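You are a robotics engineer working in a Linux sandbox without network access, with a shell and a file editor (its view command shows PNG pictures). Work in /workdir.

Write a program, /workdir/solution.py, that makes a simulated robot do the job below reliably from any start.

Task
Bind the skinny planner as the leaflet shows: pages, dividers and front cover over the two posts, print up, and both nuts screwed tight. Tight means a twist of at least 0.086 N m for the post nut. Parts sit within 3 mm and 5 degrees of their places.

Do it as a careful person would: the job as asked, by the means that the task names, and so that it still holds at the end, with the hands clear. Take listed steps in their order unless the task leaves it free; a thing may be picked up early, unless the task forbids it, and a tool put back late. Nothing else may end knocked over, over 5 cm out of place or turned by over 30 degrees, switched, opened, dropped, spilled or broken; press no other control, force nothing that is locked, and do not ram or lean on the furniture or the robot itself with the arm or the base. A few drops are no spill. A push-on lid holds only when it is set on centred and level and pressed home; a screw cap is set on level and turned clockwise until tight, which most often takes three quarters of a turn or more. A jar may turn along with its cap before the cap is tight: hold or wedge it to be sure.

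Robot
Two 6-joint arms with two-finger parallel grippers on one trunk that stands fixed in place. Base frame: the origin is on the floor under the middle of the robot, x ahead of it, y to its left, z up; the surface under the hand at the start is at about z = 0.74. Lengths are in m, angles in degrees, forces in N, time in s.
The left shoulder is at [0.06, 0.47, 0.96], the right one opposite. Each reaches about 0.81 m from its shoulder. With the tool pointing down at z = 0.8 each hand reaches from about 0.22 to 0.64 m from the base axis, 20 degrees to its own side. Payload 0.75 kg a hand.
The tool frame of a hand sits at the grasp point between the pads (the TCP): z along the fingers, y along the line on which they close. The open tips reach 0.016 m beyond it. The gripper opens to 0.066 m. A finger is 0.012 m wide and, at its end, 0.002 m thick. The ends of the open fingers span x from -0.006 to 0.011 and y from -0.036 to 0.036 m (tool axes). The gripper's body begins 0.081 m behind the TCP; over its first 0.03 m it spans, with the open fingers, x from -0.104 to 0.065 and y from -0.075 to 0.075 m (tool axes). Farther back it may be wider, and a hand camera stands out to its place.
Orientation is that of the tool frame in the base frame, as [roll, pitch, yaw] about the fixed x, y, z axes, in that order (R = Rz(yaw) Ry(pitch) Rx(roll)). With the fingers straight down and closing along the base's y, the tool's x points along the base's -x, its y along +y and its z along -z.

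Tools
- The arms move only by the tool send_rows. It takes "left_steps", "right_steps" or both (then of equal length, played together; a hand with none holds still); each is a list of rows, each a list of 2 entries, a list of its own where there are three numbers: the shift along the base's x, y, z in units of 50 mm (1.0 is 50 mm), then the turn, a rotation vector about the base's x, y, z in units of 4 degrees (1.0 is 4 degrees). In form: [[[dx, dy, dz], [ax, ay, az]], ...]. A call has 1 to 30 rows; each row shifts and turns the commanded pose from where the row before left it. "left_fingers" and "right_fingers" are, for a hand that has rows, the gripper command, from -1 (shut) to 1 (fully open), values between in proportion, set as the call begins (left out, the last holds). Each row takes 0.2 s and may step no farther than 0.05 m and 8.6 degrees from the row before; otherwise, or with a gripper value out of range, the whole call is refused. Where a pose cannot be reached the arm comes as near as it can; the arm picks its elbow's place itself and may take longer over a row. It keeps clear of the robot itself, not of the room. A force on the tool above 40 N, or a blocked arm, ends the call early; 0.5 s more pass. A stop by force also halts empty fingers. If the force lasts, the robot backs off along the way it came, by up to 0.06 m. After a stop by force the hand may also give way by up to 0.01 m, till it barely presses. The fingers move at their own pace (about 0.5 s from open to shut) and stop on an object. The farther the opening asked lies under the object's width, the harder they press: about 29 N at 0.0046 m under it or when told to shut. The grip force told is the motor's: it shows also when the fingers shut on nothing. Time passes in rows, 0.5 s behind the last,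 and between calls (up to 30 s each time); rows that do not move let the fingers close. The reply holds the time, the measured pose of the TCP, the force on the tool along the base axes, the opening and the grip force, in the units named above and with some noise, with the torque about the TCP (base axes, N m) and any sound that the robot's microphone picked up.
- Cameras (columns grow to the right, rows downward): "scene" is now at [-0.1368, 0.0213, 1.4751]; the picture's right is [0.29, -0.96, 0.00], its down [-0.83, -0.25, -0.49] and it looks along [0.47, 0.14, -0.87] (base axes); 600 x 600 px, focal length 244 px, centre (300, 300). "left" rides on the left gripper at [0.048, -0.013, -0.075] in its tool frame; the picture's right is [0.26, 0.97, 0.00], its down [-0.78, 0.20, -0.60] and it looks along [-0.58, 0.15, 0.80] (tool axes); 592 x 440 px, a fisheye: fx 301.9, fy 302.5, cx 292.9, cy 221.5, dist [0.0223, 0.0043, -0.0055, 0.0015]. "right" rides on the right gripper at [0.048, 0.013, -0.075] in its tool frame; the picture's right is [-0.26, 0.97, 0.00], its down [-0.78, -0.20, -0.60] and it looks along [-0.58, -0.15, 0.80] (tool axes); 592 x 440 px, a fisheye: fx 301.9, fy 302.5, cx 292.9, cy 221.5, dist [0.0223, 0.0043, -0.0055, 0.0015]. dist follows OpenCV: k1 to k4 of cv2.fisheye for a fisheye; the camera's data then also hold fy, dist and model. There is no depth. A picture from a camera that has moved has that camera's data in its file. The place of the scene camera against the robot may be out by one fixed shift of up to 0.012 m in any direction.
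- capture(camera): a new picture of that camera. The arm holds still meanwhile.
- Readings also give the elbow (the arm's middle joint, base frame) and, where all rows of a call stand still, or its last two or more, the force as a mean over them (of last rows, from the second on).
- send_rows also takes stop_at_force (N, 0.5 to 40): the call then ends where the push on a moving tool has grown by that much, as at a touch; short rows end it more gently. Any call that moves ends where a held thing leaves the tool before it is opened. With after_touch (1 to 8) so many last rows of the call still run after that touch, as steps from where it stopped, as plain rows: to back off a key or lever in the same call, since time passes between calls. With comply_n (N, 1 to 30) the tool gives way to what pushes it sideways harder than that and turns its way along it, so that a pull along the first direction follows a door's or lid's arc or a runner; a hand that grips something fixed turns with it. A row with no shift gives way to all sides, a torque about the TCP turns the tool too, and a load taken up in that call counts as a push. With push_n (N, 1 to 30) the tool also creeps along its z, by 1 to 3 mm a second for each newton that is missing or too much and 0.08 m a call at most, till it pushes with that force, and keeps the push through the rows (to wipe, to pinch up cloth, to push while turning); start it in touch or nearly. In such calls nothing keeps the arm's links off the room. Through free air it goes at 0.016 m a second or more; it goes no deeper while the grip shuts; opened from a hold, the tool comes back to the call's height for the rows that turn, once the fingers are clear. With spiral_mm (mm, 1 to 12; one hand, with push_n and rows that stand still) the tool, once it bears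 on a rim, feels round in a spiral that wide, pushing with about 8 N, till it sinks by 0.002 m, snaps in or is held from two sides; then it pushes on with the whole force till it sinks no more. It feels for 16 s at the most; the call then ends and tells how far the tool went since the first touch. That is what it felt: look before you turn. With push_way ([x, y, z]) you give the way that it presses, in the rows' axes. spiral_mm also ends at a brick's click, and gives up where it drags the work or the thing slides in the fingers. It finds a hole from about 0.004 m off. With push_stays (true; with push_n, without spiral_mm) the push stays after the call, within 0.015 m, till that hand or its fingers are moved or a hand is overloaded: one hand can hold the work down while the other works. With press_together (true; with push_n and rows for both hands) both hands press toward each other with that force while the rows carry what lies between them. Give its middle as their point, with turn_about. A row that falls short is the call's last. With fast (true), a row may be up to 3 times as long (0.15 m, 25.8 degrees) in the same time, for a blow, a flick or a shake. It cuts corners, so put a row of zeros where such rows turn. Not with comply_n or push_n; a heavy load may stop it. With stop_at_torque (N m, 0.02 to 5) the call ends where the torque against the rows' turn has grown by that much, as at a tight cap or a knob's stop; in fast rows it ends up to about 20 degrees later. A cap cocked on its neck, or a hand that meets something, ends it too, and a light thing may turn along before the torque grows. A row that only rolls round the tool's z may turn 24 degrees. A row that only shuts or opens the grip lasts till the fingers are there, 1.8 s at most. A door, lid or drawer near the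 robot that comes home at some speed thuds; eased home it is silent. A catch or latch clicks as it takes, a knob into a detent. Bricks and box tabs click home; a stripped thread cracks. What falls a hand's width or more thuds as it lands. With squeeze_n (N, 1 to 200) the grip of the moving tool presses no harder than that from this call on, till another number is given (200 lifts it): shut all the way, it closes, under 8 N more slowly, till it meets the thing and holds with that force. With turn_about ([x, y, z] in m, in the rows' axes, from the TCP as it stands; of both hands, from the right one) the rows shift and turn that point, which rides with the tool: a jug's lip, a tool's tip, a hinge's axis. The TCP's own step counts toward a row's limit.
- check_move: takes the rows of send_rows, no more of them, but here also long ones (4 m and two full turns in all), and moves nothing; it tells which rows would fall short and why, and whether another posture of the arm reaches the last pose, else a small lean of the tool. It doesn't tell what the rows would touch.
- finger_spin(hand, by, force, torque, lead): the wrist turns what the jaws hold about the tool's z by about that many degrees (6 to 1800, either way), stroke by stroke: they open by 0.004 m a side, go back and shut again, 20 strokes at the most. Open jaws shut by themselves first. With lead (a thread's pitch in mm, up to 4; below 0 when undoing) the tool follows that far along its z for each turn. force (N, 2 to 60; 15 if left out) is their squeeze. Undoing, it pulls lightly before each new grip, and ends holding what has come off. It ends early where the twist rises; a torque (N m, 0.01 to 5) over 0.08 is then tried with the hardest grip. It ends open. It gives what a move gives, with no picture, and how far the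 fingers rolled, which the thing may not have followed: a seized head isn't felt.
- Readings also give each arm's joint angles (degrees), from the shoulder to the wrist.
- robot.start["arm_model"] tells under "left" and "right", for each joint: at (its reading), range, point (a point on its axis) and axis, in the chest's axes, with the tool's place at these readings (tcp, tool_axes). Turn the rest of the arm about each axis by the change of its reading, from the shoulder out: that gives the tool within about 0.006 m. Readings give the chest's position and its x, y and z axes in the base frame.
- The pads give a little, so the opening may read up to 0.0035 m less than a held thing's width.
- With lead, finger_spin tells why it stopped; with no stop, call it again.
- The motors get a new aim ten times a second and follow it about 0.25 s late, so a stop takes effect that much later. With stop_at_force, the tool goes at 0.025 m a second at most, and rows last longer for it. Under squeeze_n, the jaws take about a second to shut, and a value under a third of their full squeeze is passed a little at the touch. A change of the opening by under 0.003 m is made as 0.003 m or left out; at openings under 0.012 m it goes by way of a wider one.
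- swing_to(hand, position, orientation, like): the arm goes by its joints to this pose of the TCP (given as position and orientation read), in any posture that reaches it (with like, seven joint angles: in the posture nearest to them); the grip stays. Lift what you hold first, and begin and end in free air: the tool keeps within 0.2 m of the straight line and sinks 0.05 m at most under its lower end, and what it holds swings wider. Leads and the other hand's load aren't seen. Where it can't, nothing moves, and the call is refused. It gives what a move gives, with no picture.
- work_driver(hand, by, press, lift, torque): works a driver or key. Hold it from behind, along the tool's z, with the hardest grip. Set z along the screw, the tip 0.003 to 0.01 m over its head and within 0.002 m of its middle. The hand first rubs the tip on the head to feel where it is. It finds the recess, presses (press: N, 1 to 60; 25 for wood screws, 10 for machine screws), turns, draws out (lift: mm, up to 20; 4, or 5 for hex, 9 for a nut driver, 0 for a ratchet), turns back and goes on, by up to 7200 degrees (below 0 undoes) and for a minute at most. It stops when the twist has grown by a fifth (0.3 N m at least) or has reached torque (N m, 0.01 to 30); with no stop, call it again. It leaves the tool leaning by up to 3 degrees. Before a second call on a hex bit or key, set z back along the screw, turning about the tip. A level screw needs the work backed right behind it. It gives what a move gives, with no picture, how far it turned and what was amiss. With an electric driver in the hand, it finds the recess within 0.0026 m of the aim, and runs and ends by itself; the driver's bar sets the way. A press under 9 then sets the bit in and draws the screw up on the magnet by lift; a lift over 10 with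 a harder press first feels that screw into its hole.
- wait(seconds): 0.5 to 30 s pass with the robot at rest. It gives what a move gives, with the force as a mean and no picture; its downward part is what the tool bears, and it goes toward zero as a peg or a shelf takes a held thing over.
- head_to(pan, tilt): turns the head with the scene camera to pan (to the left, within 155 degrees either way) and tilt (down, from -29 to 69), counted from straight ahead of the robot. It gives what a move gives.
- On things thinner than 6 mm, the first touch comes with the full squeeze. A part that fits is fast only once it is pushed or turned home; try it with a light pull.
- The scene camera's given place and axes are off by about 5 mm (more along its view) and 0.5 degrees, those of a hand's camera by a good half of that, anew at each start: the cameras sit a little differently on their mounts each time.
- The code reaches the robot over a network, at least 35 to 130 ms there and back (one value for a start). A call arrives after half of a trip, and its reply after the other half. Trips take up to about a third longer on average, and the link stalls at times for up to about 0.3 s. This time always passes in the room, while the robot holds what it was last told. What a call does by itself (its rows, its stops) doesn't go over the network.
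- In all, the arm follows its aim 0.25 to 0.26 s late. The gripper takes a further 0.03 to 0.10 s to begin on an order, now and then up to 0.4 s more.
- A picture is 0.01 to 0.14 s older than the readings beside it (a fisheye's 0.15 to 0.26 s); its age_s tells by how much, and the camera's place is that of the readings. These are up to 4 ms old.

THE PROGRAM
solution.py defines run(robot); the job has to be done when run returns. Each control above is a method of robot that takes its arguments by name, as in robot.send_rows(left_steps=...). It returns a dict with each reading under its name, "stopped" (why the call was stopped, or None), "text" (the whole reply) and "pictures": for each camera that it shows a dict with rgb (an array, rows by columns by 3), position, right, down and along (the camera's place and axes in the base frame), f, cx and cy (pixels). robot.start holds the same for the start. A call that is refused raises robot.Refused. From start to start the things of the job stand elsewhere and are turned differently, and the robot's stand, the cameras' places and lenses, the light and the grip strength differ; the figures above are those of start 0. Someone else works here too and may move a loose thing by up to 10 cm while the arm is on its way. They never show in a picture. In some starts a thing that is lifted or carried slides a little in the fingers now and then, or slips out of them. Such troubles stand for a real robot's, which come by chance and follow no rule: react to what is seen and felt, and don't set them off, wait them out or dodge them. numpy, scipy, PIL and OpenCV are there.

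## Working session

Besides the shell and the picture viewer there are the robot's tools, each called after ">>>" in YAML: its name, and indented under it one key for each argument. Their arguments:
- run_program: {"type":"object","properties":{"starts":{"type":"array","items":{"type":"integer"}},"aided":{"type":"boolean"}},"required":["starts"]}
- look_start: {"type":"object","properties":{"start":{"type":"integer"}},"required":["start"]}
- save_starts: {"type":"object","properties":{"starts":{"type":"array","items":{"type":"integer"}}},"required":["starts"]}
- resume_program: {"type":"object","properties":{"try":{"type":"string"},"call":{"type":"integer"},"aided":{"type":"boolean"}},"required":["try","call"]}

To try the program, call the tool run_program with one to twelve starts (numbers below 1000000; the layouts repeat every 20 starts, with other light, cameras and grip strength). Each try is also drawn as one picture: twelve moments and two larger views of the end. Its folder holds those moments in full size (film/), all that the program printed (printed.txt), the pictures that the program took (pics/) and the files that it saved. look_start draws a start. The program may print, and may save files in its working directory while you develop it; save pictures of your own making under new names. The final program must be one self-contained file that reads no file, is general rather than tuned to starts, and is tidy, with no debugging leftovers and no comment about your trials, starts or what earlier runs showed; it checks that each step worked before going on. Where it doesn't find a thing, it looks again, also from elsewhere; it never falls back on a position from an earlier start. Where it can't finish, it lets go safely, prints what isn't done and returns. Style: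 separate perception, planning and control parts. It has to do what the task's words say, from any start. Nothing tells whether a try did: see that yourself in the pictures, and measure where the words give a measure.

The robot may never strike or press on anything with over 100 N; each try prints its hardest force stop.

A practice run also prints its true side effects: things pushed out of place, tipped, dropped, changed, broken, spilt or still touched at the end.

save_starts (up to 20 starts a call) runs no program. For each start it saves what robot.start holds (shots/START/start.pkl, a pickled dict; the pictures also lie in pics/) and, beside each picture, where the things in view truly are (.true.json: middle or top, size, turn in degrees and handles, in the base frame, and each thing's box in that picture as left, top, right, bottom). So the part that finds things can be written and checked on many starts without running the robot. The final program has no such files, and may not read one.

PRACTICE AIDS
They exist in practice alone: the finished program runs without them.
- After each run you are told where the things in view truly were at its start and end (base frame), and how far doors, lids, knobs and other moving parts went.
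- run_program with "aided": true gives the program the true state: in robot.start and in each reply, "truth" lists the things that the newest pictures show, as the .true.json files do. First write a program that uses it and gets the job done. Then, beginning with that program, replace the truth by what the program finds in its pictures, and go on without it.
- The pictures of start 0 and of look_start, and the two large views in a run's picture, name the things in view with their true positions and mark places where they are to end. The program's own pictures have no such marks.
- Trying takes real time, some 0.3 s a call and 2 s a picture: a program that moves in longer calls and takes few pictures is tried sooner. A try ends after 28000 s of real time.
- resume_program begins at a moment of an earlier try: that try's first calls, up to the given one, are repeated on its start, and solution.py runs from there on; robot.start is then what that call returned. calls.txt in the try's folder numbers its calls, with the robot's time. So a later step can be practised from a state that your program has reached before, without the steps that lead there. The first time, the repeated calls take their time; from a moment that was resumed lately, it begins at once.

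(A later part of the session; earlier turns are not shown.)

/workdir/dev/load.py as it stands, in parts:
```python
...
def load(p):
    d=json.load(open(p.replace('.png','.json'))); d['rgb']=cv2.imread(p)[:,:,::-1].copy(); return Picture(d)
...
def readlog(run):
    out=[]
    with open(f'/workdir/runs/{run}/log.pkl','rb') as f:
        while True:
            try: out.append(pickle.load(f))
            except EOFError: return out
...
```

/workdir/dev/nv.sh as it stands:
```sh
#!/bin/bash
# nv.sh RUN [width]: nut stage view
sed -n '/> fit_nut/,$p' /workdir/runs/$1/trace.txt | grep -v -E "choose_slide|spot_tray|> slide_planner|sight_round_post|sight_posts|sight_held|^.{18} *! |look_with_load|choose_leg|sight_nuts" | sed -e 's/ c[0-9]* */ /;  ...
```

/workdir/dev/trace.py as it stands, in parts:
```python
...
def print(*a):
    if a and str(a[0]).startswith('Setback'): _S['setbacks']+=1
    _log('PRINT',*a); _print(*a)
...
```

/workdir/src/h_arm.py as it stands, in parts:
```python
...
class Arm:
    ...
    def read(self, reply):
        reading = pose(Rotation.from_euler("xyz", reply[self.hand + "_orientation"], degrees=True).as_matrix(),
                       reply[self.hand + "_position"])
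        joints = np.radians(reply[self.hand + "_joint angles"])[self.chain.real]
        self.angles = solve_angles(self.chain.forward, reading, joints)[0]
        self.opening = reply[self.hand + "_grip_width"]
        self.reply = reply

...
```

```bash
cd /workdir && for s in 7 8 9; do echo "== $s"; dev/nv.sh 020_start$s 140 | awk '/TRUE/{k=$0; sub(/^ *[0-9.]+ p[0-9]+ /,"",k); if(k==last) next; last=k} {print}' | grep -v -E "sight_stack|has_nut|screw_down|sight_tray|wedge_planner|fit_nut|pick nut|set_nut" ; done
```

```text
== 7
 135.5 p38 TRUE B(335,195|-13) tealtab(385,-65,759|-5) orantab(401,107,759|-5) strifron(388,21,759|-5) N(283,32,751|174) covetray(373,22,749
 135.5 p38 = slide_planner -> <340.1 192.7 743.0|-13.7> 
 154.8 p40 TRUE N(316,236,808|218,t1)
 170.7 p40 = set_on left T<308.5 221.1 790.7|88.5> err [-1.3 0.4 -2. 0.4 0.5 -0.2] 
 183.4 p40 TURN 269/270 t0.060 p10 free left 1890 z787.2 w13.9 F[12.7] T0.01 -> z785.1 w13.9 F[11.2] T0.22
 183.4 p41 TRUE B(332,197|-13) N(301,223,776|-47)
 183.4 p41 face [ 1.2 -2.2 3.9] z 784.6 P<336.9 195.4 743.0|-13.4>
 196.5 p41 TURN 270/270 t0.060 p0 free left 1620 z784.4 w13.9 F[-1.2] T-0.17 -> z784.6 w13.9 F[1.7] T0.07
 196.5 p42 TRUE B(329,196|-18) N(300,225,775|44)
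 196.5 p42 face [-0.6 -0.6 4.5] z 784.6 P<333.6 194.8 743.0|-18.1>
 209.2 p42 TURN 269/270 t0.060 p0 free left 1351 z784.4 w13.9 F[0.6] T-0.05 -> z784.4 w13.9 F[1.2] T0.17
 209.2 p43 TRUE B(328,196|-18) N(300,225,775|135)
 209.2 p44 face [-0.2 0.2 4.7] z 784.3 P<333.2 194.8 743.0|-18.3>
 221.4 p44 TURN 269/270 t0.060 p0 free left 1081 z784.1 w13.9 F[0.7] T-0.17 -> z784.5 w13.9 F[1.5] T0.09
 221.4 p45 TRUE B(328,196|-18) N(299,225,774|224)
 221.4 p46 face [-0.2 0.5 5.3] z 784.4 P<332.6 194.6 743.0|-18.0>
 233.7 p46 TURN 269/270 t0.060 p0 free left 811 z784.4 w13.9 F[1.1] T0.00 -> z784.5 w13.9 F[0.6] T0.06
 233.7 p47 TRUE B(329,196|-17) N(300,224,774|-46)
 233.7 p47 face [0.1 0.6 5.8] z 784.4 P<333.4 194.5 743.0|-17.5>
 245.8 p47 TURN 270/270 t0.060 p0 free left 540 z784.5 w13.9 F[0.2] T0.03 -> z784.3 w13.9 F[0.6] T0.07
 245.8 p48 TRUE B(329,196|-18) N(300,225,773|43)
 245.8 p48 face [-0.8 -0.9 6.3] z 784.3 P<333.3 194.8 743.0|-18.2>
 258.1 p48 TURN 268/270 t0.060 p0 free left 271 z784.4 w13.9 F[0.6] T-0.15 -> z784.6 w13.9 F[0.6] T0.17
 258.1 p49 TRUE B(328,197|-18) N(299,225,772|134)
 258.1 p49 face [-0.7 0.9 7.1] z 784.6 P<332.5 195.0 743.0|-18.2>
 269.1 p49 TURN 211/211 t0.060 p0 free left 59 z784.4 w13.9 F[-0.6] T-0.07 -> z784.5 w13.9 F[-0.2] T0.07
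 269.1 p50 TRUE B(329,195|-16) N(299,223,772|-78)
 269.1 p50 face [0.9 0.6 7.4] z 784.5 P<333.3 194.7 743.0|-16.3>
 280.3 p50 TURN 57/60 t0.060 p8 STOP left 2 z784.3 w13.9 F[7.3] T0.03 -> z783.9 w13.9 F[1.3] T-0.20
 280.3 p51 TRUE B(328,195|-16) N(299,223,772|225)
 280.3 p52 face [2.9 2. 7.2] z 784.2 P<333.1 193.6 743.0|-16.5>
 287.3 p52 TURN 7/30 t0.090 p8 STOP left -5 z784.1 w13.9 F[9.6] T0.00 -> z783.9 w13.9 F[1.7] T-0.17
 292.5 p53 TRUE N(301,223,772|219)
 300.1 p57 TRUE B(330,195|-17) N(301,223,772|219)
 305.5 p60 face [1.7 0.4 7.2] z 784.2 P<335.3 193.2 743.0|-16.7>
 317.8 p60 TURN 24/25 t0.115 p8 free left -30 z783.6 w13.9 F[12.0] T0.07 -> z781.9 w13.9 F[9.9] T0.29
 317.8 p61 TRUE B(328,196|-17) N(299,224,772|213)
 323.2 p62 face [1.5 0.8 7.3] z 784.3 P<332.7 194.4 743.0|-17.5>
 334.1 p62 TURN 26/25 t0.115 p8 free left -57 z783.9 w13.9 F[11.8] T0.06 -> z782.0 w13.9 F[7.0] T0.17
 334.1 p63 TRUE B(327,196|-18) N(298,225,772|212)
 339.6 p65 face [2.5 0.7 7.7] z 784.7 P<331.3 195.0 743.0|-18.0>
 350.9 p65 TURN 24/25 t0.115 p8 free left -81 z783.9 w13.9 F[12.0] T-0.08 -> z781.8 w13.9 F[7.4] T0.18
 350.9 p66 TRUE B(324,197|-19) N(296,226,772|211)
 353.8 p68 face [2.7 0.1 6.8] z 783.8 P<328.7 195.7 743.0|-18.9>
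 365.2 p68 TURN 24/25 t0.115 p8 free left -106 z783.3 w13.9 F[11.5] T-0.08 -> z781.7 w13.9 F[7.4] T0.17
 365.2 p69 TRUE B(321,198|-19) N(293,227,772|211)
 368.0 p71 face [ 1.7 -0.4 7.9] z 784.9 P<326.0 196.3 743.0|-19.3>
 379.3 p71 TURN 24/25 t0.115 p8 free left -131 z784.3 w13.9 F[14.2] T0.08 -> z781.5 w13.9 F[7.9] T0.22
 379.3 p72 TRUE B(317,199|-20) N(290,229,772|210)
 379.3 p72 PRINT Setback: the planner has left its place by the tray.
 387.9 p72 PRINT Not done: the note pages not bound, the teal divider not bound, the week pages not bound, the orange divider not bound, the
 387.9 p72 end cpu 29
== 8
 149.5 p40 TRUE B(394,323|173)
 149.5 p41 = slide_planner -> <397.4 327.4 743.0|173.6> 
 167.9 p44 TRUE N(402,333,803|36,t1)
 187.1 p44 = set_on left T<430.9 307.1 790.8|113.3> err [ 0.8 -0.7 1.2 -0.1 -0.1 0.1] 
 189.9 p45 TRUE N(403,333,831|36)
 227.6 p46 = set_on left T<429.6 306.3 790.9|113.1> err [ 0.9 -0.9 1.4 0. -0.4 -0.1] 
 230.4 p47 TRUE B(391,324|172) N(405,333,815|36,t1)
 241.9 p48 = set_on left T<428.8 307.8 791.2|113.3> err [ 0.3 -0.5 0.9 -0.1 -0.1 0. ] 
 244.9 p49 TRUE N(402,333,830|36,t1)
 253.7 p50 = set_on left T<428.5 308.1 791.2|113.3> err [ 0.1 -0.1 0.9 -0.2 -0.2 -0. ] 
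 256.5 p51 TRUE B(388,325|172) N(403,333,816|36,t1)
 265.3 p52 = set_on left T<426.0 307.7 791.3|113.1> err [ 0.2 -0.3 1. -0.1 -0.1 -0. ] 
 268.1 p53 TRUE N(399,334,830|36,t1)
 287.3 p53 = set_on left T<425.4 307.5 791.3|113.0> err [ 0.5 -0.5 1.2 0.1 -0.2 0. ] 
 290.1 p54 TRUE N(399,334,815|36,t1)
 317.4 p55 = set_on left T<424.4 309.5 791.3|113.2> err [-1.3 -0. -1.8 0.1 0.3 -0.2] 
 331.6 p55 TURN 269/270 t0.060 p10 free left 1890 z789.1 w13.6 F[17.2] T-0.07 -> z788.2 w13.6 F[16.7] T0.06
 331.6 p56 TRUE B(386,327|173) N(419,304,776|126)
 331.6 p57 face [ 0.5 -1.1 5.6] z 786.3 P<388.9 331.8 743.0|173.9>
 345.0 p57 TURN 269/270 t0.060 p0 free left 1621 z786.1 w13.6 F[1.9] T-0.01 -> z786.3 w13.6 F[1.8] T0.10
 345.0 p58 TRUE B(382,327|173) N(416,305,775|217)
 350.7 p61 face [ 1.4 -0.3 7.3] z 787.4 P<385.0 332.4 743.0|174.5>
 361.4 p61 TURN 269/270 t0.060 p0 free left 1351 z786.8 w13.6 F[4.7] T0.16 -> z786.4 w13.6 F[6.1] T0.16
 361.4 p62 TRUE B(380,328|174) N(413,306,775|-53)
 361.4 p63 PRINT Setback: the planner has left its place by the tray.
 378.8 p67 NOTE send_rows stopped in row 1 (left hand): the force on the tool passed its limit at 40 N (the readings are from after the stop
 378.8 p67 PRINT Setback: the fingers didn't close on the planner.
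 402.3 p71 PRINT Setback: the fingers didn't close on the planner.
 413.2 p72 TRUE B(379,322|174) N(414,300,775|-53)
 420.3 p73 PRINT Setback: the planner has left its place by the tray.
 430.2 p73 PRINT Not done: the note pages not bound, the teal divider not bound, the week pages not bound, the orange divider not bound, the
 430.2 p73 end cpu 30
== 9
 130.5 p39 TRUE B(337,152|-8)
 130.5 p39 = slide_planner -> <335.8 152.8 743.0|-7.5> 
 148.3 p41 TRUE N(318,192,798|85,t2) N(300,-20,751|180)
 164.3 p41 = set_on left T<302.5 178.0 791.2|85.5> err [-0.3 0.6 -1.2 0.2 0.2 -0.1] 
 177.3 p41 TURN 269/270 t0.060 p10 free left 1890 z788.2 w13.9 F[13.8] T-0.11 -> z785.5 w13.9 F[11.8] T0.06
 177.3 p42 TRUE B(333,155|-8) N(300,178,776|180) N(300,-20,751|180)
 180.1 p43 face [ 2.1 -0.5 7.7] z 788.3 P<332.3 157.0 743.0|-7.8>
 192.3 p43 TURN 270/270 t0.060 p0 free left 1620 z788.2 w13.9 F[5.1] T-0.10 -> z787.5 w13.9 F[3.7] T0.14
 192.3 p44 TRUE B(331,154|-12) N(300,180,775|-88) N(300,-20,751|180)
 192.3 p44 face [ 1.1 -2.1 6.5] z 786.7 P<330.3 156.8 743.0|-11.5>
 205.2 p44 TURN 269/270 t0.060 p0 free left 1350 z786.3 w13.8 F[2.5] T-0.05 -> z785.8 w13.8 F[1.9] T0.16
 205.2 p45 TRUE B(327,153|-18) N(298,182,775|6) N(300,-20,751|180)
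 205.2 p45 face [-0.4 -0.1 6.2] z 785.8 P<325.7 155.6 743.0|-17.2>
 215.5 p45 TURN 269/270 t0.060 p0 free left 1080 z785.7 w13.8 F[1.5] T0.05 -> z785.8 w13.8 F[1.5] T0.18
 215.5 p46 TRUE B(324,153|-18) N(295,182,774|100) N(300,-20,751|180)
 215.5 p46 face [-0.3 2.4 6.7] z 785.7 P<323.0 155.7 743.0|-17.4>
 227.8 p46 TURN 269/270 t0.060 p0 free left 811 z785.5 w13.6 F[0.9] T0.06 -> z785.3 w13.8 F[2.1] T0.17
 227.8 p47 TRUE B(323,153|-18) N(295,182,774|191) N(300,-20,751|180)
 227.8 p47 face [-0.1 2.3 7.1] z 785.6 P<322.4 155.6 743.0|-17.1>
 239.9 p47 TURN 269/270 t0.060 p0 free left 541 z785.3 w13.8 F[2.4] T-0.02 -> z785.3 w13.8 F[2.1] T0.16
 239.9 p48 TRUE B(324,153|-18) N(295,182,773|-79) N(300,-21,751|180)
 242.8 p49 face [ 2.1 -0.4 10.1] z 788.1 P<323.0 155.7 743.0|-17.3>
 255.9 p49 TURN 269/270 t0.060 p0 free left 272 z787.5 w13.8 F[4.4] T-0.09 -> z786.7 w13.8 F[3.1] T0.16
 255.9 p50 TRUE B(320,156|-21) N(293,186,772|11) N(300,-21,751|180)
 255.9 p51 PRINT Setback: the planner has left its place by the tray.
 268.4 p52 TRUE N(293,186,772|11) N(300,-21,751|180)
 288.9 p55 TRUE B(336,152|-5) N(302,173,772|27) N(300,-21,751|180)
 288.9 p55 = slide_planner -> <336.1 152.9 743.0|-7.5> 
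 293.6 p56 TRUE N(302,173,772|27) N(300,-21,751|180)
 299.9 p57 TRUE B(336,152|-5) N(302,173,772|27) N(300,-21,751|180)
 299.9 p58 face [ 0.4 -0.6 10.2] z 787.8 P<335.4 154.4 743.0|-4.0>
 310.9 p58 TURN 212/212 t0.060 p0 free left 59 z787.4 w13.9 F[1.4] T-0.07 -> z786.8 w13.9 F[1.7] T0.07
 310.9 p59 TRUE B(333,150|-9) N(300,174,772|175) N(300,-21,751|180)
 318.9 p61 face [ 3.5 -0. 9.3] z 786.4 P<332.1 152.5 743.0|-8.2>
 330.7 p61 TURN 59/60 t0.060 p8 free left 0 z785.4 w13.9 F[13.7] T-0.11 -> z784.3 w13.9 F[11.3] T0.01
 330.7 p62 TRUE B(330,151|-9) N(297,175,772|118) N(300,-21,751|180)
 333.5 p64 face [ 3.5 -0.3 7.8] z 784.8 P<328.7 153.7 743.0|-8.4>
 346.7 p64 TURN 59/60 t0.060 p8 free left -59 z784.0 w13.9 F[10.8] T0.04 -> z782.3 w13.8 F[9.0] T0.20
 346.7 p65 TRUE B(321,151|-16) N(292,179,772|76) N(300,-21,751|180)
 346.7 p65 PRINT Setback: the planner has left its place by the tray.
 359.6 p66 TRUE N(292,179,772|76) N(300,-21,751|180)
 379.9 p68 TRUE B(336,150|-6) N(303,172,772|87) N(300,-22,751|180)
 379.9 p68 = slide_planner -> <336.3 151.9 743.0|-7.5> 
 384.6 p69 TRUE N(303,172,772|87) N(300,-22,751|180)
 390.9 p70 TRUE B(336,150|-6) N(303,172,772|87) N(300,-22,751|180)
 393.8 p72 face [3.4 0.4 9.2] z 786.2 P<335.4 152.8 743.0|-5.4>
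 406.1 p72 TURN 58/60 t0.060 p8 free left -118 z785.4 w13.9 F[12.5] T0.01 -> z781.3 w13.9 F[7.6] T0.30
 406.1 p73 TRUE B(326,150|-15) N(296,177,772|78) N(300,-22,751|180)
 406.1 p73 PRINT Setback: the nut isn't between the fingers.
 412.3 p74 TRUE N(296,177,772|78) N(300,-22,751|180)
 423.4 p78 TRUE B(326,150|-15) N(296,177,772|78) N(300,-22,751|180)
 426.3 p80 face [ 3.5 -0.4 7.9] z 784.9 P<324.9 151.8 743.0|-14.5>
 463.3 p80 NOTE finger_spin fingers rolled: 13.0 / strokes: 2 / stopped: the twist at the wrist rose to the torque asked for
 464.7 p81 TRUE B(333,153|-12) N(301,179,772|80) N(300,-22,751|180)
 470.3 p82 face [ 4. -0.4 7.9] z 784.9 P<331.3 155.4 743.0|-11.7>
 550.6 p82 NOTE finger_spin fingers rolled: 10.0 / strokes: 3 / stopped: the arm has no room for the strokes
 552.0 p83 TRUE B(331,156|-13) N(300,181,772|80) N(300,-22,751|180)
 566.6 p85 face [ 3. -0.3 8.5] z 785.6 P<330.4 158.2 743.0|-12.1>
 580.4 p85 NOTE finger_spin fingers rolled: 40.0 / strokes: 2 / stopped: the twist at the wrist rose to the torque asked for
 581.8 p86 TRUE B(328,156|-21) N(301,186,772|71) N(300,-22,751|180)
 581.8 p86 PRINT Setback: the planner has left its place by the tray.
 589.7 p86 PRINT Not done: the note pages not bound, the teal divider not bound, the week pages not bound, the orange divider not bound, the
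 589.7 p86 end cpu 38
```

```bash
cd /workdir && cat dev/nuts.py; for s in 200 203 207 210; do echo == $s; python dev/nuts.py 018_start$s | cut -c1-150 | grep -v -E "^ *[0-9.]+ .*270/270" | head -34; done
```

```text
"""nuts.py RUN : compact table of the nut stage"""
import sys,re
L=open('/workdir/runs/%s/trace.txt'%sys.argv[1]).read().split('\n')
on=False; st={}; row=None
def T(l):
    d={}
    for m in re.finditer(r'(\w+)\((-?\d+),(-?\d+),(-?\d+)\|(-?\d+),t(\d+)\)',l):
        d.setdefault(m.group(1),[]).append(tuple(map(int,m.groups()[1:])))
    return d
hold=''
for l in L:
    if '> fit_nut' in l: on=True
    if not on or len(l)<20: continue
    t,c,p=l.split()[:3]; b=' '.join(l.split()[3:])
    if b.startswith('TRUE'):
        d=T(b); s=''
        if 'backcove' in d: st['b']=d['backcove'][0]
        bb=st.get('b',(0,0,0,0,0))
        for k in d:
            if 'tray' in k or 'leaf' in k: s+=' %s%s'%(k,d[k][0][:2]+d[k][0][3:4])
        if row or 'backcove' in d or s:
            n=' '.join('n(%d,%d,%d|%d t%d)'%(*x[:3],(x[3]-bb[3])%360,x[4]) for x in d.get('postnut',[]) if x[2]>760 or x[4]>5)
            print(row or t+' '+p,'b(%d,%d|%d)'%(bb[0],bb[1],bb[3]),n,s); row=None
    elif b.startswith('= take_hold'):
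        m=re.search(r'nut \S* ?(\d+) .*T<(\S+) (\S+) (\S+)\|.*w(\S+) F(\[.*?\])',b)
        hold='P%s(%s %s %s) w%s F%s'%m.groups() if m else b
    elif b.startswith('= turn_nut'):
        m=re.search(r'turn_nut (\S+) (\S+) (\S+) -> \[(\S+), (\w+)\] Tz (\S+)',b)
        row='%s %s %s %3d/%3d %s Tz%s'%(t,p,hold.replace(', ',' '),float(m.group(4))*57.3,float(m.group(1))*57.3,'STOP' if m.group(5)=='True' else '    ',m.group(6))
    elif re.match(r'> fit_nut|PRINT|NOTE|= sight_nut_on|= screw_down|> screw_down|> slide_home|= set_on',b):
        print(t,p,re.sub(r'\|-?0\.0 -?0\.0 ','|',b)[:120])
== 200
740.3 p131 > fit_nut 0
770.9 p135 b(360,343|170)  
825.4 p137 = set_on left T<398.1 318.1 793.9|106.5> -> None err [-1.5 0.1 -3.2 0.3 1. 0. ]
825.4 p137 > screw_down T<396.6 318.3 789.9|106.5> 6
831.5 p137 P0(397.7 317.4 789.8) w13.8 F[0.9 -0.4 7.6] 270/269      Tz0.15 b(357,344|169) n(388,319,776|54 t0) 
844.2 p138 P6(397.8 319.6 787.0) w13.8 F[5.9 -1.3 2.7] 270/269      Tz0.14 b(357,346|168) n(389,320,775|146 t0) 
856.1 p139 P6(398.5 319.6 787.2) w13.8 F[6.8 -1.5 2.1] 269/269      Tz0.16 b(359,344|166) n(389,317,775|239 t0) 
868.9 p140 P6(397.9 318.7 787.7) w13.8 F[6.6 -2.2 3.0] 269/269      Tz0.16 b(358,346|167) n(389,320,774|331 t0) 
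881.3 p141 P6(396.0 318.6 787.6) w13.8 F[-3.4 2.7 2.8] 270/269      Tz0.16 b(357,345|166) n(387,318,774|63 t0) 
892.6 p142 P6(397.5 318.2 787.1) w13.8 F[2.7 -0.9 3.5] 269/269      Tz0.20 b(357,345|166) n(388,319,773|157 t0) 
902.3 p143 P6(395.3 319.7 786.1) w13.8 F[-2.2 1.8 -0.4] 269/269      Tz0.20 b(358,345|166) n(389,318,772|249 t0) 
915.0 p144 P6(397.0 317.8 786.8) w13.6 F[4.4 -0.8 1.1]  91/ 90      Tz0.15 b(359,345|166) n(389,319,772|160 t0) 
928.0 p145 P6(395.4 318.6 787.5) w13.8 F[-3.1 2.2 1.3]  91/ 90      Tz0.12 b(358,344|165) n(388,317,772|70 t0) 
940.7 p146 P6(397.3 318.7 788.2) w13.8 F[-2.1 2.1 6.0]  90/ 90      Tz0.16 b(359,343|164) n(389,315,772|343 t0) 
949.2 p147 P6(396.7 318.2 787.8) w13.6 F[1.6 0.7 6.6]  30/ 90 STOP Tz-0.15 b(360,342|166) n(390,315,772|315 t0) 
954.9 p148 P6(396.8 319.0 787.8) w13.6 F[-5.2 1.7 8.4]  11/ 90 STOP Tz-0.16 b(362,342|163) n(391,314,772|311 t0) 
957.2 p149 = screw_down -> True
964.3 p153 = sight_nut_on_post <398.9 314.8 776.8|106.0> -> <397.7 314.0 774.8|106.0>
964.3 p153 > fit_nut 1
995.1 p157 b(356,348|-9) n(324,372,772|312 t0)  pagetray(310, 518, -2)
1043.8 p161 = set_on left T<401.7 359.5 792.6|112.8> -> None err [-1.3 0.4 -1.7 0. 0.4 -0.2]
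1046.5 p162 b(353,349|-8) n(320,372,772|311 t0) n(367,380,828|324 t0) 
1083.0 p162 = set_on left T<398.7 360.4 792.6|112.8> -> None err [-2.9 0.1 -4.3 -0.1 0.5 0.1]
1083.0 p162 > screw_down T<395.8 360.5 788.6|112.8> 6
1090.7 p162 P0(396.7 361.6 787.9) w13.8 F[1.0 1.1 5.8] 267/269      Tz0.12 b(350,350|-10) n(388,363,776|53 t0) 
1103.4 p163 P6(398.2 361.6 786.6) w13.4 F[8.9 -2.9 0.1] 267/269      Tz0.16 b(349,349|-11) n(388,361,775|144 t0) 
1113.3 p164 P6(396.9 361.5 787.2) w13.8 F[7.6 -2.1 1.1] 267/269      Tz0.22 b(349,349|-11) n(388,361,775|233 t0) 
1124.5 p165 P6(396.4 361.1 786.4) w13.8 F[8.1 -2.4 0.0] 267/269      Tz0.20 b(349,349|-11) n(387,361,774|323 t0) 
1135.6 p166 P6(396.7 361.2 787.3) w13.6 F[7.6 -0.8 -0.5] 267/269      Tz0.11 b(349,349|-11) n(388,361,773|52 t0) 
1146.9 p167 P6(396.5 359.9 787.1) w13.6 F[7.8 -2.2 1.6] 267/269      Tz0.13 b(347,349|-11) n(386,360,773|140 t0) 
1159.5 p168 P6(395.7 360.7 786.4) w13.6 F[9.0 -2.4 1.6] 268/269      Tz0.10 b(348,349|-11) n(387,360,772|230 t0) 
1174.4 p169 P6(395.7 360.2 787.1) w13.6 F[7.9 -2.4 1.9]  90/ 90      Tz0.18 b(347,349|-11) n(386,360,772|139 t0) 
1186.9 p170 P6(395.7 360.8 787.5) w13.6 F[7.8 -1.1 1.4]  91/ 90      Tz0.10 b(346,348|-12) n(385,359,772|49 t0) 
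1200.7 p171 P6(395.2 359.9 787.1) w13.4 F[2.5 0.2 1.9]  90/ 90      Tz0.18 b(346,349|-11) n(385,361,772|317 t0) 
== 203
406.7 p70 > fit_nut 0
431.6 p74 b(323,86|1)  
472.7 p78 = set_on left T<291.5 107.8 793.0|76.0> -> None err [-0.5 0.3 -3.5 0.3 0.2 -0.2]
472.7 p78 > screw_down T<291.0 108.1 789.0|76.0> 6
480.1 p78 P0(291.0 108.0 789.3) w13.7 F[1.3 -2.4 9.8] 269/269      Tz0.12 b(323,86|0) n(287,104,776|56 t0) 
491.6 p79 P6(290.7 107.6 788.7) w13.7 F[1.0 -2.0 6.3] 269/269      Tz0.07 b(323,86|0) n(287,104,775|148 t0) 
502.4 p80 P6(291.2 107.6 788.6) w13.7 F[0.0 1.3 5.5] 269/269      Tz0.11 b(323,86|0) n(287,104,775|239 t0) 
514.5 p81 P6(290.9 107.5 788.2) w13.7 F[-0.9 0.5 8.8] 269/269      Tz0.09 b(323,86|0) n(287,104,774|330 t0) 
526.7 p82 P6(291.3 108.0 787.8) w13.7 F[-3.2 5.7 5.5] 269/269      Tz0.07 b(324,85|0) n(288,104,774|61 t0) 
538.5 p83 P6(290.8 107.3 787.6) w13.7 F[0.8 -1.8 6.6] 269/269      Tz0.06 b(323,85|0) n(287,104,773|151 t0) 
550.9 p84 P6(291.4 107.5 787.3) w13.7 F[-0.7 1.4 5.6] 269/269      Tz0.06 b(323,85|0) n(287,104,772|241 t0) 
564.2 p85 P6(291.2 107.3 787.2) w13.7 F[0.9 -1.8 6.9]  88/ 90      Tz0.18 b(323,85|0) n(288,104,772|153 t0) 
576.8 p86 P6(291.0 107.3 787.0) w13.7 F[-0.5 0.9 4.4]  89/ 90      Tz0.09 b(324,86|0) n(288,104,772|64 t0) 
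589.4 p87 P6(290.9 107.4 786.9) w13.7 F[2.3 -4.7 6.7]  88/ 90      Tz0.18 b(322,86|0) n(287,105,772|335 t0) 
596.8 p88 P6(290.5 107.0 786.8) w13.7 F[2.3 -5.4 9.1]  22/ 90 STOP Tz-0.05 b(322,85|-4) n(287,106,772|315 t0) 
607.1 p89 P6(292.3 108.6 786.7) w13.8 F[0.5 0.0 4.0]  65/ 90 STOP Tz-0.18 b(322,85|-6) n(288,107,772|304 t0) 
617.0 p90 P6(292.1 109.8 787.9) w13.7 F[0.0 1.9 9.9]  64/ 90 STOP Tz-0.15 b(324,84|-5) n(290,106,772|301 t0) 
627.4 p91 P6(292.0 109.0 787.9) w13.7 F[-1.9 4.4 9.1]  70/ 90 STOP Tz-0.14 b(325,84|-3) n(290,104,772|300 t0) 
639.9 p92 P6(292.0 109.9 787.6) w13.7 F[-0.9 3.3 7.9]  92/ 90      Tz0.13 b(322,83|-4) n(287,104,772|299 t0) 
646.5 p93 P6(292.4 108.6 787.6) w13.7 F[-1.4 3.2 8.3]  12/ 90 STOP Tz-0.08 b(322,83|-2) n(287,103,772|299 t0) 
652.3 p94 P6(291.7 108.5 786.8) w13.7 F[3.3 -3.6 6.5]  14/ 90 STOP Tz-0.09 b(322,83|-3) n(287,103,772|298 t0) 
654.5 p95 = screw_down -> True
660.0 p97 = sight_nut_on_post <290.2 106.5 777.3|75.8> -> None
660.0 p97 PRINT Setback: the nut doesn't sit tight on its post.
660.0 p97 > fit_nut 0
661.8 p98 = sight_nut_on_post <290.1 106.2 777.2|75.8> -> <290.9 106.7 778.7|75.8>
673.0 p98 > screw_down T<290.9 106.7 788.7|75.8> 2.143
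676.0 p98 NOTE send_rows stopped in row 3 (left hand): the held thing left the tool; the commanded pose is now the measured one
676.0 p98 PRINT Setback: the turning of the nut was cut short (stopped in row 3 (left hand): the held thing left the tool; the com
680.4 p98 > fit_nut 0
683.9 p99 b(355,125|40) n(316,116,772|296 t0) 
686.5 p100 = sight_nut_on_post <319.5 118.7 777.1|79.9> -> None
717.3 p103 b(322,86|0) n(286,105,772|297 t0) 
815.8 p109 = set_on left T<289.4 109.5 792.7|75.9> -> None err [ 0.2 -0.2 0.9 0. -0.1 -0.2]
== 207
312.0 p76 > fit_nut 0
336.9 p81 b(334,208|-14)  
365.2 p85 = set_on left T<306.9 233.4 792.6|90.0> -> None err [-1.5 0.3 -1.1 0.1 0.4 0.4]
376.1 p87 = set_on left T<308.1 232.6 792.8|90.1> -> None err [-1.6 -0.6 -1.4 0. 0.5 -0.1]
391.8 p89 = set_on left T<307.8 232.6 793.0|90.0> -> None err [-1.5 1.1 -3.9 0.2 0.3 0.4]
391.8 p89 > screw_down T<306.3 233.7 789.0|90.0> 6
397.9 p89 P0(306.3 234.0 788.6) w13.6 F[1.0 -2.0 2.3] 269/269      Tz0.19 b(331,210|-16) n(302,238,776|326 t0) 
410.8 p90 P6(307.7 233.1 788.7) w13.4 F[2.2 -1.4 1.2] 269/269      Tz0.21 b(329,208|-19) n(301,237,775|60 t0) 
422.8 p91 P6(307.8 233.9 788.0) w13.4 F[3.6 -0.6 5.0] 269/269      Tz0.20 b(329,208|-21) n(302,238,775|154 t0) 
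435.5 p92 P6(307.6 234.6 788.0) w13.4 F[3.2 -0.8 4.5] 269/269      Tz0.19 b(330,207|-20) n(303,236,774|244 t0) 
448.0 p93 P6(307.2 233.4 787.6) w13.6 F[3.0 -2.5 3.9] 269/269      Tz0.18 b(329,208|-20) n(302,238,774|334 t0) 
458.0 p94 P6(306.0 234.2 787.3) w13.4 F[-1.3 0.6 3.9] 269/269      Tz0.14 b(328,207|-20) n(300,237,773|65 t0) 
469.5 p95 P6(305.7 234.3 787.4) w13.4 F[-1.0 0.0 2.7] 269/269      Tz0.08 b(329,207|-20) n(302,237,772|155 t0) 
482.4 p96 P6(306.4 233.9 787.4) w13.6 F[0.3 -0.5 3.8]  89/ 90      Tz0.19 b(329,207|-20) n(302,237,772|66 t0) 
494.7 p97 P6(305.8 233.9 787.4) w13.6 F[2.8 -1.2 5.8]  89/ 90      Tz0.21 b(329,207|-20) n(302,237,772|336 t0) 
507.6 p98 P6(306.1 234.0 787.4) w13.4 F[1.5 -0.9 5.0]  89/ 90      Tz0.24 b(331,207|-20) n(303,237,772|246 t0) 
514.4 p99 P6(306.8 233.0 787.6) w13.4 F[3.9 -3.3 5.2]  16/ 90 STOP Tz-0.27 b(330,207|-20) n(302,237,772|230 t0) 
522.6 p100 P6(307.4 234.5 787.3) w13.8 F[1.2 2.5 7.9]  38/ 90 STOP Tz-0.28 b(331,207|-21) n(303,237,772|215 t0) 
527.9 p101 P6(307.0 234.8 787.0) w13.6 F[-0.6 1.5 6.0]   5/ 90 STOP Tz-0.11 b(331,208|-18) n(303,237,772|214 t0) 
530.2 p102 = screw_down -> True
536.1 p104 = sight_nut_on_post <307.4 233.8 776.4|90.3> -> <307.6 234.0 776.6|90.3>
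536.1 p104 > fit_nut 1
571.2 p108 b(327,205|166) n(358,179,772|214 t0) 
611.9 p112 = set_on left T<291.7 191.1 794.0|83.7> -> None err [-1.2 1.9 -4.4 0.5 0.2 -0.2]
611.9 p112 > screw_down T<290.5 193.0 790.0|83.7> 6
619.6 p112 P0(290.4 193.2 789.2) w13.7 F[2.5 -4.4 4.0] 268/269      Tz0.12 b(323,204|168) n(355,178,772|214 t0) n(284,194,776|239 t0) 
633.1 p113 P6(293.1 193.5 787.3) w13.8 F[4.7 -5.0 1.9] 267/269      Tz0.18 b(328,204|163) n(357,176,772|214 t0) n(288,197,775|333 t0) 
642.6 p114 P6(292.0 193.9 786.9) w13.6 F[4.2 -4.1 0.2] 268/269      Tz0.10 b(323,204|164) n(353,176,772|214 t0) n(284,197,775|59 t0) 
655.0 p115 P6(291.6 193.1 787.2) w13.6 F[4.2 -4.4 0.2] 268/269      Tz0.17 b(323,204|163) n(352,176,772|214 t0) n(283,197,774|148 t0) 
667.3 p116 P6(291.1 193.7 787.7) w13.4 F[5.8 -6.1 2.7] 268/269      Tz0.11 b(324,204|163) n(353,176,772|214 t0) n(284,197,773|238 t0) 
678.8 p117 P6(290.2 193.8 787.2) w13.4 F[5.7 -3.9 2.5] 267/269      Tz0.22 b(323,204|163) n(352,176,772|214 t0) n(283,197,773|327 t0) 
690.3 p118 P6(290.0 193.1 787.5) w13.4 F[3.2 -1.8 0.2] 268/269      Tz0.09 b(323,204|163) n(352,176,772|214 t0) n(283,197,772|57 t0) 
704.4 p119 P6(289.7 193.2 787.3) w13.4 F[3.3 -2.5 1.4]  90/ 90      Tz0.19 b(324,204|163) n(353,176,772|214 t0) n(284,198,772|326 t0) 
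717.6 p120 P6(290.9 192.4 787.6) w13.4 F[4.2 -2.4 3.0]  91/ 90      Tz0.07 b(326,204|163) n(355,176,772|214 t0) n(286,197,772|236 t0) 
== 210
518.1 p98 > fit_nut 0
547.1 p102 b(314,-7|-2)  
577.6 p106 = set_on left T<281.0 9.2 794.2|71.0> -> None err [-1. 0.8 -2.7 0.2 0.2 0.1]
577.6 p106 > screw_down T<280.0 10.0 790.2|71.0> 6
583.4 p106 P0(280.5 11.3 788.9) w14.0 F[-0.9 2.5 7.2] 269/269      Tz0.15 b(313,-6|-2) n(278,14,776|157 t0) 
594.6 p107 P6(281.3 9.9 789.2) w14.0 F[1.7 -4.2 6.3] 269/269      Tz0.11 b(314,-7|-2) n(279,13,775|248 t0) 
606.2 p108 P6(282.4 10.4 788.8) w14.0 F[1.9 -1.4 6.7] 269/269      Tz0.16 b(315,-8|-2) n(280,12,775|338 t0) 
619.2 p109 P6(281.7 10.3 789.0) w14.0 F[1.0 -0.5 7.8] 269/269      Tz0.17 b(314,-8|-2) n(279,12,774|68 t0) 
632.4 p110 P6(281.3 9.1 788.6) w14.0 F[2.3 -5.8 8.1] 269/269      Tz0.18 b(313,-9|-2) n(278,11,774|158 t0) 
645.6 p111 P6(281.0 9.4 787.9) w14.0 F[-2.7 6.6 5.8] 269/269      Tz0.14 b(313,-8|-3) n(278,12,773|249 t0) 
657.0 p112 P6(281.0 9.9 787.6) w14.0 F[0.7 -1.3 8.1] 269/269      Tz0.15 b(313,-8|-3) n(278,12,772|340 t0) 
671.2 p113 P6(280.7 8.9 787.8) w14.0 F[-1.4 5.6 6.5]  89/ 90      Tz0.15 b(313,-10|-3) n(278,11,772|250 t0) 
685.0 p114 P6(280.4 10.1 787.6) w14.0 F[-0.8 3.6 7.0]  89/ 90      Tz0.15 b(312,-10|-3) n(277,11,772|161 t0) 
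697.3 p115 P6(279.6 10.5 787.9) w14.0 F[-0.3 0.2 9.7]  89/ 90      Tz0.14 b(311,-9|-3) n(276,11,772|81 t0) 
709.8 p116 P6(280.0 9.0 788.1) w13.7 F[0.5 0.5 7.3]  79/ 90 STOP Tz-0.10 b(314,-11|-6) n(280,11,772|60 t0) 
722.3 p117 P6(281.0 9.9 789.0) w13.7 F[0.7 -1.8 11.2]  91/ 90      Tz0.09 b(311,-10|-7) n(277,13,772|57 t0) 
732.8 p118 P6(280.8 11.9 787.5) w13.7 F[-1.3 5.5 8.7]  74/ 90 STOP Tz-0.17 b(313,-10|-7) n(280,13,772|55 t0) 
745.6 p119 P6(280.8 10.8 788.9) w13.7 F[-1.1 2.5 9.0]  84/ 90 STOP Tz-0.15 b(314,-9|-8) n(281,15,772|47 t0) 
756.4 p120 P6(281.1 10.8 789.0) w14.0 F[0.7 0.8 11.9]  65/ 90 STOP Tz-0.12 b(314,-9|-6) n(280,13,772|47 t0) 
759.5 p121 = screw_down -> False
766.0 p123 = sight_nut_on_post <281.9 11.8 777.0|71.0> -> <282.4 11.9 775.0|71.0>
766.0 p123 PRINT Setback: the nut doesn't sit tight on its post.
766.0 p123 > fit_nut 0
767.6 p124 = sight_nut_on_post <282.0 11.8 777.1|71.0> -> <282.5 11.8 775.1|71.0>
773.7 p124 > screw_down T<282.5 11.8 785.1|71.0> 0
783.9 p124 P0(281.4 13.4 783.7) w14.0 F[0.3 -3.4 9.9]  91/ 90      Tz0.18 b(312,-7|-7) n(279,16,772|317 t0) 
795.6 p125 P6(284.0 13.7 787.3) w14.0 F[2.9 -3.6 6.3]  80/ 90 STOP Tz-0.16 b(318,-8|-10) n(285,16,772|318 t0) 
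805.8 p126 P6(284.3 11.7 789.4) w14.0 F[1.9 -3.7 11.1]  65/ 90 STOP Tz-0.10 b(317,-9|-8) n(283,14,772|318 t0) 
816.3 p127 P6(282.7 12.5 788.8) w14.0 F[0.2 0.7 11.2]  66/ 90 STOP Tz-0.10 b(316,-10|-9) n(283,14,772|318 t0) 
829.3 p128 P6(282.5 13.3 788.8) w14.0 F[-2.7 7.3 10.0]  84/ 90 STOP Tz-0.08 b(315,-11|-11) n(283,14,772|318 t0) 
832.3 p129 = screw_down -> False
838.5 p130 = sight_nut_on_post <284.1 11.5 777.0|71.2> -> None
838.5 p130 PRINT Setback: the nut doesn't sit tight on its post.
838.5 p130 > fit_nut 0
```

```bash
cd /workdir && grep -E "sight_tray|spot_tray" runs/020_start7/trace.txt | cut -c1-170; python - <<'E'
exec(open('/workdir/dev/load.py').read())
for run in ['020_start6','020_start7','020_start8','020_start9']+['018_start%d'%s for s in (200,202,203,205,207,209,210,214,217,219)]:
    L=readlog(run)
    g=[r['left_gripper_force'] for n,k,r in L if isinstance(r,dict) and 'stop_at_torque' in k]
    print(run,np.round(np.median(g),1) if g else None,len(g))
E
```

```text
  64.6 c51   p20    = spot_tray [12] -> <401.7 506.5 750.0|0.0 0.0 2.3>  
 100.6 c79   p33    = spot_tray [12] -> <375.7 36.3 750.0|0.0 0.0 -5.2>  
 111.5 c84   p34      = spot_tray [9] -> None  
 113.7 c87   p35      = spot_tray [9] -> <376.8 17.3 750.0|0.0 0.0 -5.7>  
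 113.7 c87   p35      = sight_tray left <375.7 36.3 750.0|0.0 0.0 -5.2> -> <376.8 17.3 750.0|0.0 0.0 -5.7>  
020_start6 24.2 14
020_start7 25.0 15
020_start8 32.9 3
020_start9 23.8 11
018_start200 33.0 25
018_start202 33.1 14
018_start203 32.8 22
018_start205 32.9 16
018_start207 32.9 32
018_start209 27.0 29
018_start210 24.0 28
018_start214 None 0
018_start217 32.8 25
018_start219 33.1 22
```

```bash
cd /workdir && python - <<'E'
exec(open('/workdir/dev/load.py').read())
L=readlog('018_start210')
k=0
for n,a,r in L:
    if n=='capture':
        k+=1
        if k in (120,125):
            for t in r['truth']:
                if t['name'] in ('post nut','striped front cover','back cover'): print(k,t)
E
for s in 202 205 209 217 219; do echo == $s; python dev/nuts.py 018_start$s | cut -c1-130 | grep -E "/ ?[0-9]+ |fit_nut|PRINT" | grep -v -E "/269" | sed -e 's/ w13.. / /; s/F\[[^ ]* [^ ]* /F[/; s/ t0)/)/g; s/P\([0-9]\)([^ ]* [^ ]* /P\1(/'| cut -c1-110| head -36; done
```

```text
120 {'name': 'back cover', 'centre': [0.314, -0.009, 0.757], 'size': [0.056, 0.117, 0.035], 'yaw': -98.0, 'tilt': 0, 'foot_top_z': [0.74, 0.775]}
120 {'name': 'striped front cover', 'centre': [0.313, -0.009, 0.765], 'size': [0.056, 0.117, 0.003], 'yaw': -98.0, 'tilt': 0, 'foot_top_z': [0.764, 0.767]}
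120 {'name': 'post nut', 'centre': [0.281, 0.015, 0.772], 'size': [0.015, 0.015, 0.01], 'yaw': -51.0, 'tilt': 0, 'foot_top_z': [0.767, 0.777]}
120 {'name': 'post nut', 'centre': [0.302, -0.184, 0.751], 'size': [0.015, 0.015, 0.01], 'yaw': 96.0, 'tilt': 0, 'foot_top_z': [0.746, 0.756]}
125 {'name': 'back cover', 'centre': [0.312, -0.007, 0.757], 'size': [0.056, 0.117, 0.035], 'yaw': -97.0, 'tilt': 0, 'foot_top_z': [0.74, 0.775]}
125 {'name': 'striped front cover', 'centre': [0.311, -0.008, 0.765], 'size': [0.056, 0.117, 0.003], 'yaw': -97.0, 'tilt': 0, 'foot_top_z': [0.764, 0.767]}
125 {'name': 'post nut', 'centre': [0.279, 0.016, 0.772], 'size': [0.015, 0.015, 0.01], 'yaw': -140.0, 'tilt': 0, 'foot_top_z': [0.767, 0.777]}
125 {'name': 'post nut', 'centre': [0.302, -0.184, 0.751], 'size': [0.015, 0.015, 0.01], 'yaw': 96.0, 'tilt': 0, 'foot_top_z': [0.746, 0.756]}
== 202
659.0 p132 > fit_nut 0
764.6 p142 PRINT Setback: the fingers didn't close on the nut on its post.
768.9 p142 > fit_nut 0
781.1 p144 PRINT Setback: the fingers didn't close on the nut on its post.
785.0 p144 > fit_nut 0
896.7 p154 P6(787.7) F[8.2]  84/ 90 STOP Tz-0.21 b(377,328|177) n(412,308,772|53) 
903.8 p155 P6(787.4) F[9.5]  19/ 90 STOP Tz-0.20 b(381,326|176) n(415,305,772|52) 
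911.6 p157 PRINT Setback: the nut doesn't sit tight on its post.
911.6 p157 > fit_nut 0
926.3 p159 PRINT Setback: the fingers didn't close on the nut on its post.
930.6 p159 > fit_nut 0
1123.2 p182 PRINT Setback: the nut didn't go onto its post.
1138.4 p182 > fit_nut 0
1167.4 p185 P6(787.8) F[8.7]  45/ 90 STOP Tz-0.27 b(372,328|158) n(398,298,772|46) 
1174.5 p186 P6(786.0) F[3.9]  23/ 90 STOP Tz-0.11 b(368,325|160) n(395,296,772|46) 
1185.0 p190 PRINT Setback: the nut doesn't sit tight on its post.
1185.0 p190 > fit_nut 0
1185.0 p190 PRINT ABORTED by dev cap
== 205
688.6 p111 > fit_nut 0
752.5 p118 PRINT Setback: the fingers didn't close on the nut.
757.2 p118 > fit_nut 0
990.3 p152 P6(787.4) F[2.5]  89/ 90      Tz0.20 b(367,112|-19) n(339,141,772|150) 
1003.2 p153 P6(787.6) F[3.7]  89/ 90      Tz0.08 b(367,112|-19) n(339,141,772|60) 
1014.8 p154 P6(788.7) F[2.9]  90/ 90      Tz0.09 b(368,112|-19) n(340,141,772|330) 
1022.5 p155 P6(788.7) F[7.1]  21/ 90 STOP Tz-0.17 b(368,112|-19) n(340,141,772|316) 
1031.4 p156 P6(788.3) F[9.5]  45/ 90 STOP Tz-0.17 b(371,113|-19) n(343,143,772|308) 
1040.8 p157 P6(788.5) F[9.5]  55/ 90 STOP Tz-0.22 b(373,114|-17) n(344,142,772|308) 
1050.8 p158 P6(788.8) F[9.7]  64/ 90 STOP Tz-0.17 b(386,118|-19) n(358,147,772|308) 
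1055.4 p159 PRINT Setback: the fingers didn't close on the nut on its post.
1060.0 p159 > fit_nut 0
1075.8 p161 PRINT Setback: the turning of the nut was cut short (stopped in row 3 (left hand): the held thing 
1080.3 p161 > fit_nut 0
1197.2 p189 PRINT Setback: the nut can't be found or reached.
1197.2 p189 > fit_nut 0
1229.2 p191 PRINT Setback: the fingers didn't close on the nut on its post.
1233.5 p191 > fit_nut 0
1246.1 p195 PRINT Setback: the left arm can't reach [0.4 0.1 1. ].
1246.1 p195 > fit_nut 0
1370.8 p227 PRINT Setback: the nut can't be found or reached.
1370.8 p227 > fit_nut 0
1370.8 p227 PRINT ABORTED by dev cap
== 209
466.7 p85 > fit_nut 0
491.1 p91 PRINT Setback: the planner didn't get to where it was slid.
491.1 p91 > fit_nut 0
664.6 p107 P6(786.9) F[5.6]  89/ 90      Tz0.17 b(335,151|-14) n(305,178,772|264) 
676.0 p108 P6(787.1) F[4.0]  89/ 90      Tz0.08 b(335,151|-13) n(304,178,772|174) 
689.9 p109 P6(786.9) F[4.2]  89/ 90      Tz0.23 b(335,152|-14) n(304,179,772|85) 
696.4 p110 P6(786.7) F[4.4]  12/ 90 STOP Tz-0.21 b(335,152|-14) n(305,178,772|74) 
707.8 p111 P6(786.7) w14.0 F[2.4]  89/ 90 STOP Tz-0.17 b(339,153|-18) n(310,181,772|64) 
715.8 p112 P6(787.9) F[8.0]  28/ 90 STOP Tz-0.14 b(335,152|-16) n(306,180,772|64) 
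725.3 p117 > fit_nut 1
778.3 p126 PRINT Setback: the nut isn't in the fingers as it was taken.
794.1 p126 > fit_nut 1
966.6 p143 P6(786.2) F[0.1]  91/ 90      Tz0.10 b(430,287|-9) n(468,300,772|167) 
979.6 p144 P6(787.2) F[0.3]  91/ 90      Tz0.14 b(429,285|-11) n(468,296,772|77) 
992.6 p145 P6(788.0) F[1.5]  91/ 90      Tz0.17 b(430,281|-15) n(470,289,772|349) 
997.6 p146 PRINT Setback: the fingers didn't close on the nut on its post.
1001.8 p146 > fit_nut 1
1052.3 p150 P0(784.9) F[9.3]  92/ 90      Tz0.14 b(434,279|-21) n(407,309,772|64) n(475,283,772|338 
1062.0 p151 P6(783.8) w14.0 F[-0.4]  63/ 90 STOP Tz-0.18 b(434,278|-29) n(474,276,772|336)  pagetray(376, 
1066.6 p152 PRINT Setback: the fingers didn't close on the nut on its post.
1070.8 p152 > fit_nut 1
1136.8 p161 P0(784.3) w14.0 F[6.4]  18/ 90 STOP Tz-0.07 b(428,294|-10) n(395,318,772|64) n(466,306,772|337
1147.4 p162 PRINT Setback: the turning of the nut was cut short (stopped in row 17 (left hand): the held thing
1151.8 p162 > fit_nut 1
1219.2 p174 P0(784.7) w14.0 F[9.3]  15/ 90 STOP Tz-0.16 b(429,300|-9) n(397,324,772|64) n(468,312,772|335 
1225.6 p175 P6(784.0) w14.0 F[3.0]  22/ 90 STOP Tz-0.12 b(428,303|-13) n(397,329,772|64) n(467,313,772|335
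1259.3 p182 PRINT The planner is bound and both nuts are tight.
== 217
610.1 p124 > fit_nut 0
769.0 p140 P6(786.8) F[4.4]  89/ 90      Tz0.11 b(354,31|-12) n(323,56,772|74) 
779.1 p141 P6(786.8) F[4.0]  90/ 90      Tz0.12 b(353,30|-11) n(322,56,772|343) 
793.1 p142 P6(786.6) F[6.5]  90/ 90      Tz0.12 b(352,31|-12) n(321,56,772|254) 
800.9 p143 P6(786.9) F[6.1]  23/ 90 STOP Tz-0.22 b(353,30|-12) n(322,56,772|234) 
812.2 p144 P6(787.2) F[8.1]  86/ 90 STOP Tz-0.17 b(358,30|-14) n(327,57,772|232) 
821.6 p145 PRINT Setback: the turning of the nut was cut short (stopped in row 12 (left hand): the held thing 
826.0 p145 > fit_nut 0
882.4 p156 PRINT Setback: the fingers didn't close on the nut.
888.2 p156 > fit_nut 0
910.6 p158 P0(784.2) F[5.7]  91/ 90      Tz0.12 b(365,31|-13) n(334,58,772|178) n(323,-127,754|163 t9
921.8 p159 PRINT Setback: the turning of the nut was cut short (stopped in row 14 (left hand): the held thing 
925.9 p159 > fit_nut 0
1088.4 p206 PRINT Setback: the nut can't be found or reached.
1088.4 p206 > fit_nut 0
1111.7 p207 P0(785.2) F[9.9]  91/ 90      Tz0.09 b(363,28|-12) n(332,53,772|146) n(323,-130,754|162 t
1121.9 p208 P6(786.5) F[4.4]  51/ 90 STOP Tz-0.13 b(365,28|-12) n(334,54,772|145) n(323,-130,754|162 t
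1131.1 p209 PRINT Setback: the turning of the nut was cut short (stopped in row 10 (left hand): the held thing
1135.2 p209 > fit_nut 0
1183.5 p216 P0(786.1) F[11.5]  91/ 90      Tz0.32 b(361,20|-21) n(334,50,772|146) n(322,-142,754|352 
1196.9 p217 P6(785.3) F[3.7]  91/ 90      Tz0.17 b(360,15|-27) n(336,48,772|146) n(322,-150,754|358 t
1207.3 p218 P6(787.2) F[6.1]  65/ 90 STOP Tz-0.09 b(359,16|-30) n(337,50,772|146) n(322,-154,754|1 t9
1215.2 p219 PRINT Setback: the turning of the nut was cut short (stopped in row 9 (left hand): the held thing 
1219.3 p219 > fit_nut 0
1271.4 p227 P0(785.3) F[9.8]  75/ 90 STOP Tz-0.12 b(348,15|-33) n(328,50,772|146) n(322,-154,754|4 t9
1284.2 p228 P6(788.8) F[11.0]  91/ 90      Tz0.16 b(352,15|-33) n(332,50,772|146) n(322,-154,754|4 t9
1292.4 p229 PRINT Setback: the turning of the nut was cut short (stopped in row 9 (left hand): the held thing 
1292.4 p229 PRINT ABORTED by dev cap
== 219
892.5 p117 > fit_nut 0
1053.9 p130 P6(786.7) F[5.1]  89/ 90      Tz0.18 b(360,70|-12) n(328,95,772|80) 
1067.2 p131 P6(787.2) F[6.2]  89/ 90      Tz0.16 b(360,69|-12) n(329,95,772|349) 
1079.6 p132 P6(787.0) F[6.8]  89/ 90      Tz0.22 b(359,70|-12) n(327,95,772|259) 
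1087.4 p133 P6(787.2) F[4.8]  27/ 90 STOP Tz-0.20 b(360,69|-15) n(329,96,772|242) 
1097.2 p134 P6(787.3) F[5.6]  57/ 90 STOP Tz-0.12 b(361,69|-15) n(331,96,772|235) 
1107.8 p135 P6(788.4) F[10.1]  65/ 90 STOP Tz-0.17 b(363,70|-15) n(333,97,772|231) 
1118.1 p136 P6(789.2) F[8.8]  63/ 90 STOP Tz-0.14 b(362,70|-14) n(332,97,772|228) 
1126.3 p137 PRINT Setback: the turning of the nut was cut short (stopped in row 8 (left hand): the held thing 
1130.6 p137 > fit_nut 0
1343.9 p184 PRINT Setback: the nut can't be found or reached.
1343.9 p184 > fit_nut 0
1369.8 p185 P0(785.1) F[4.9]  91/ 90      Tz0.10 b(355,72|-18) n(327,101,772|178) 
1382.2 p186 P6(785.6) F[1.6]  91/ 90      Tz0.16 b(337,61|-60) n(335,102,772|178)  covetray(396, -13
1395.1 p187 P6(786.5) F[1.6]  91/ 90      Tz0.11 b(297,77|239) n(332,98,772|177) 
1408.5 p188 P6(787.3) F[3.9]  91/ 90      Tz0.21 b(297,128|161) n(325,98,772|178) 
1420.2 p193 PRINT Setback: the nut doesn't sit tight on its post.
1420.2 p193 > fit_nut 0
1501.8 p202 PRINT ABORTED by dev cap
```

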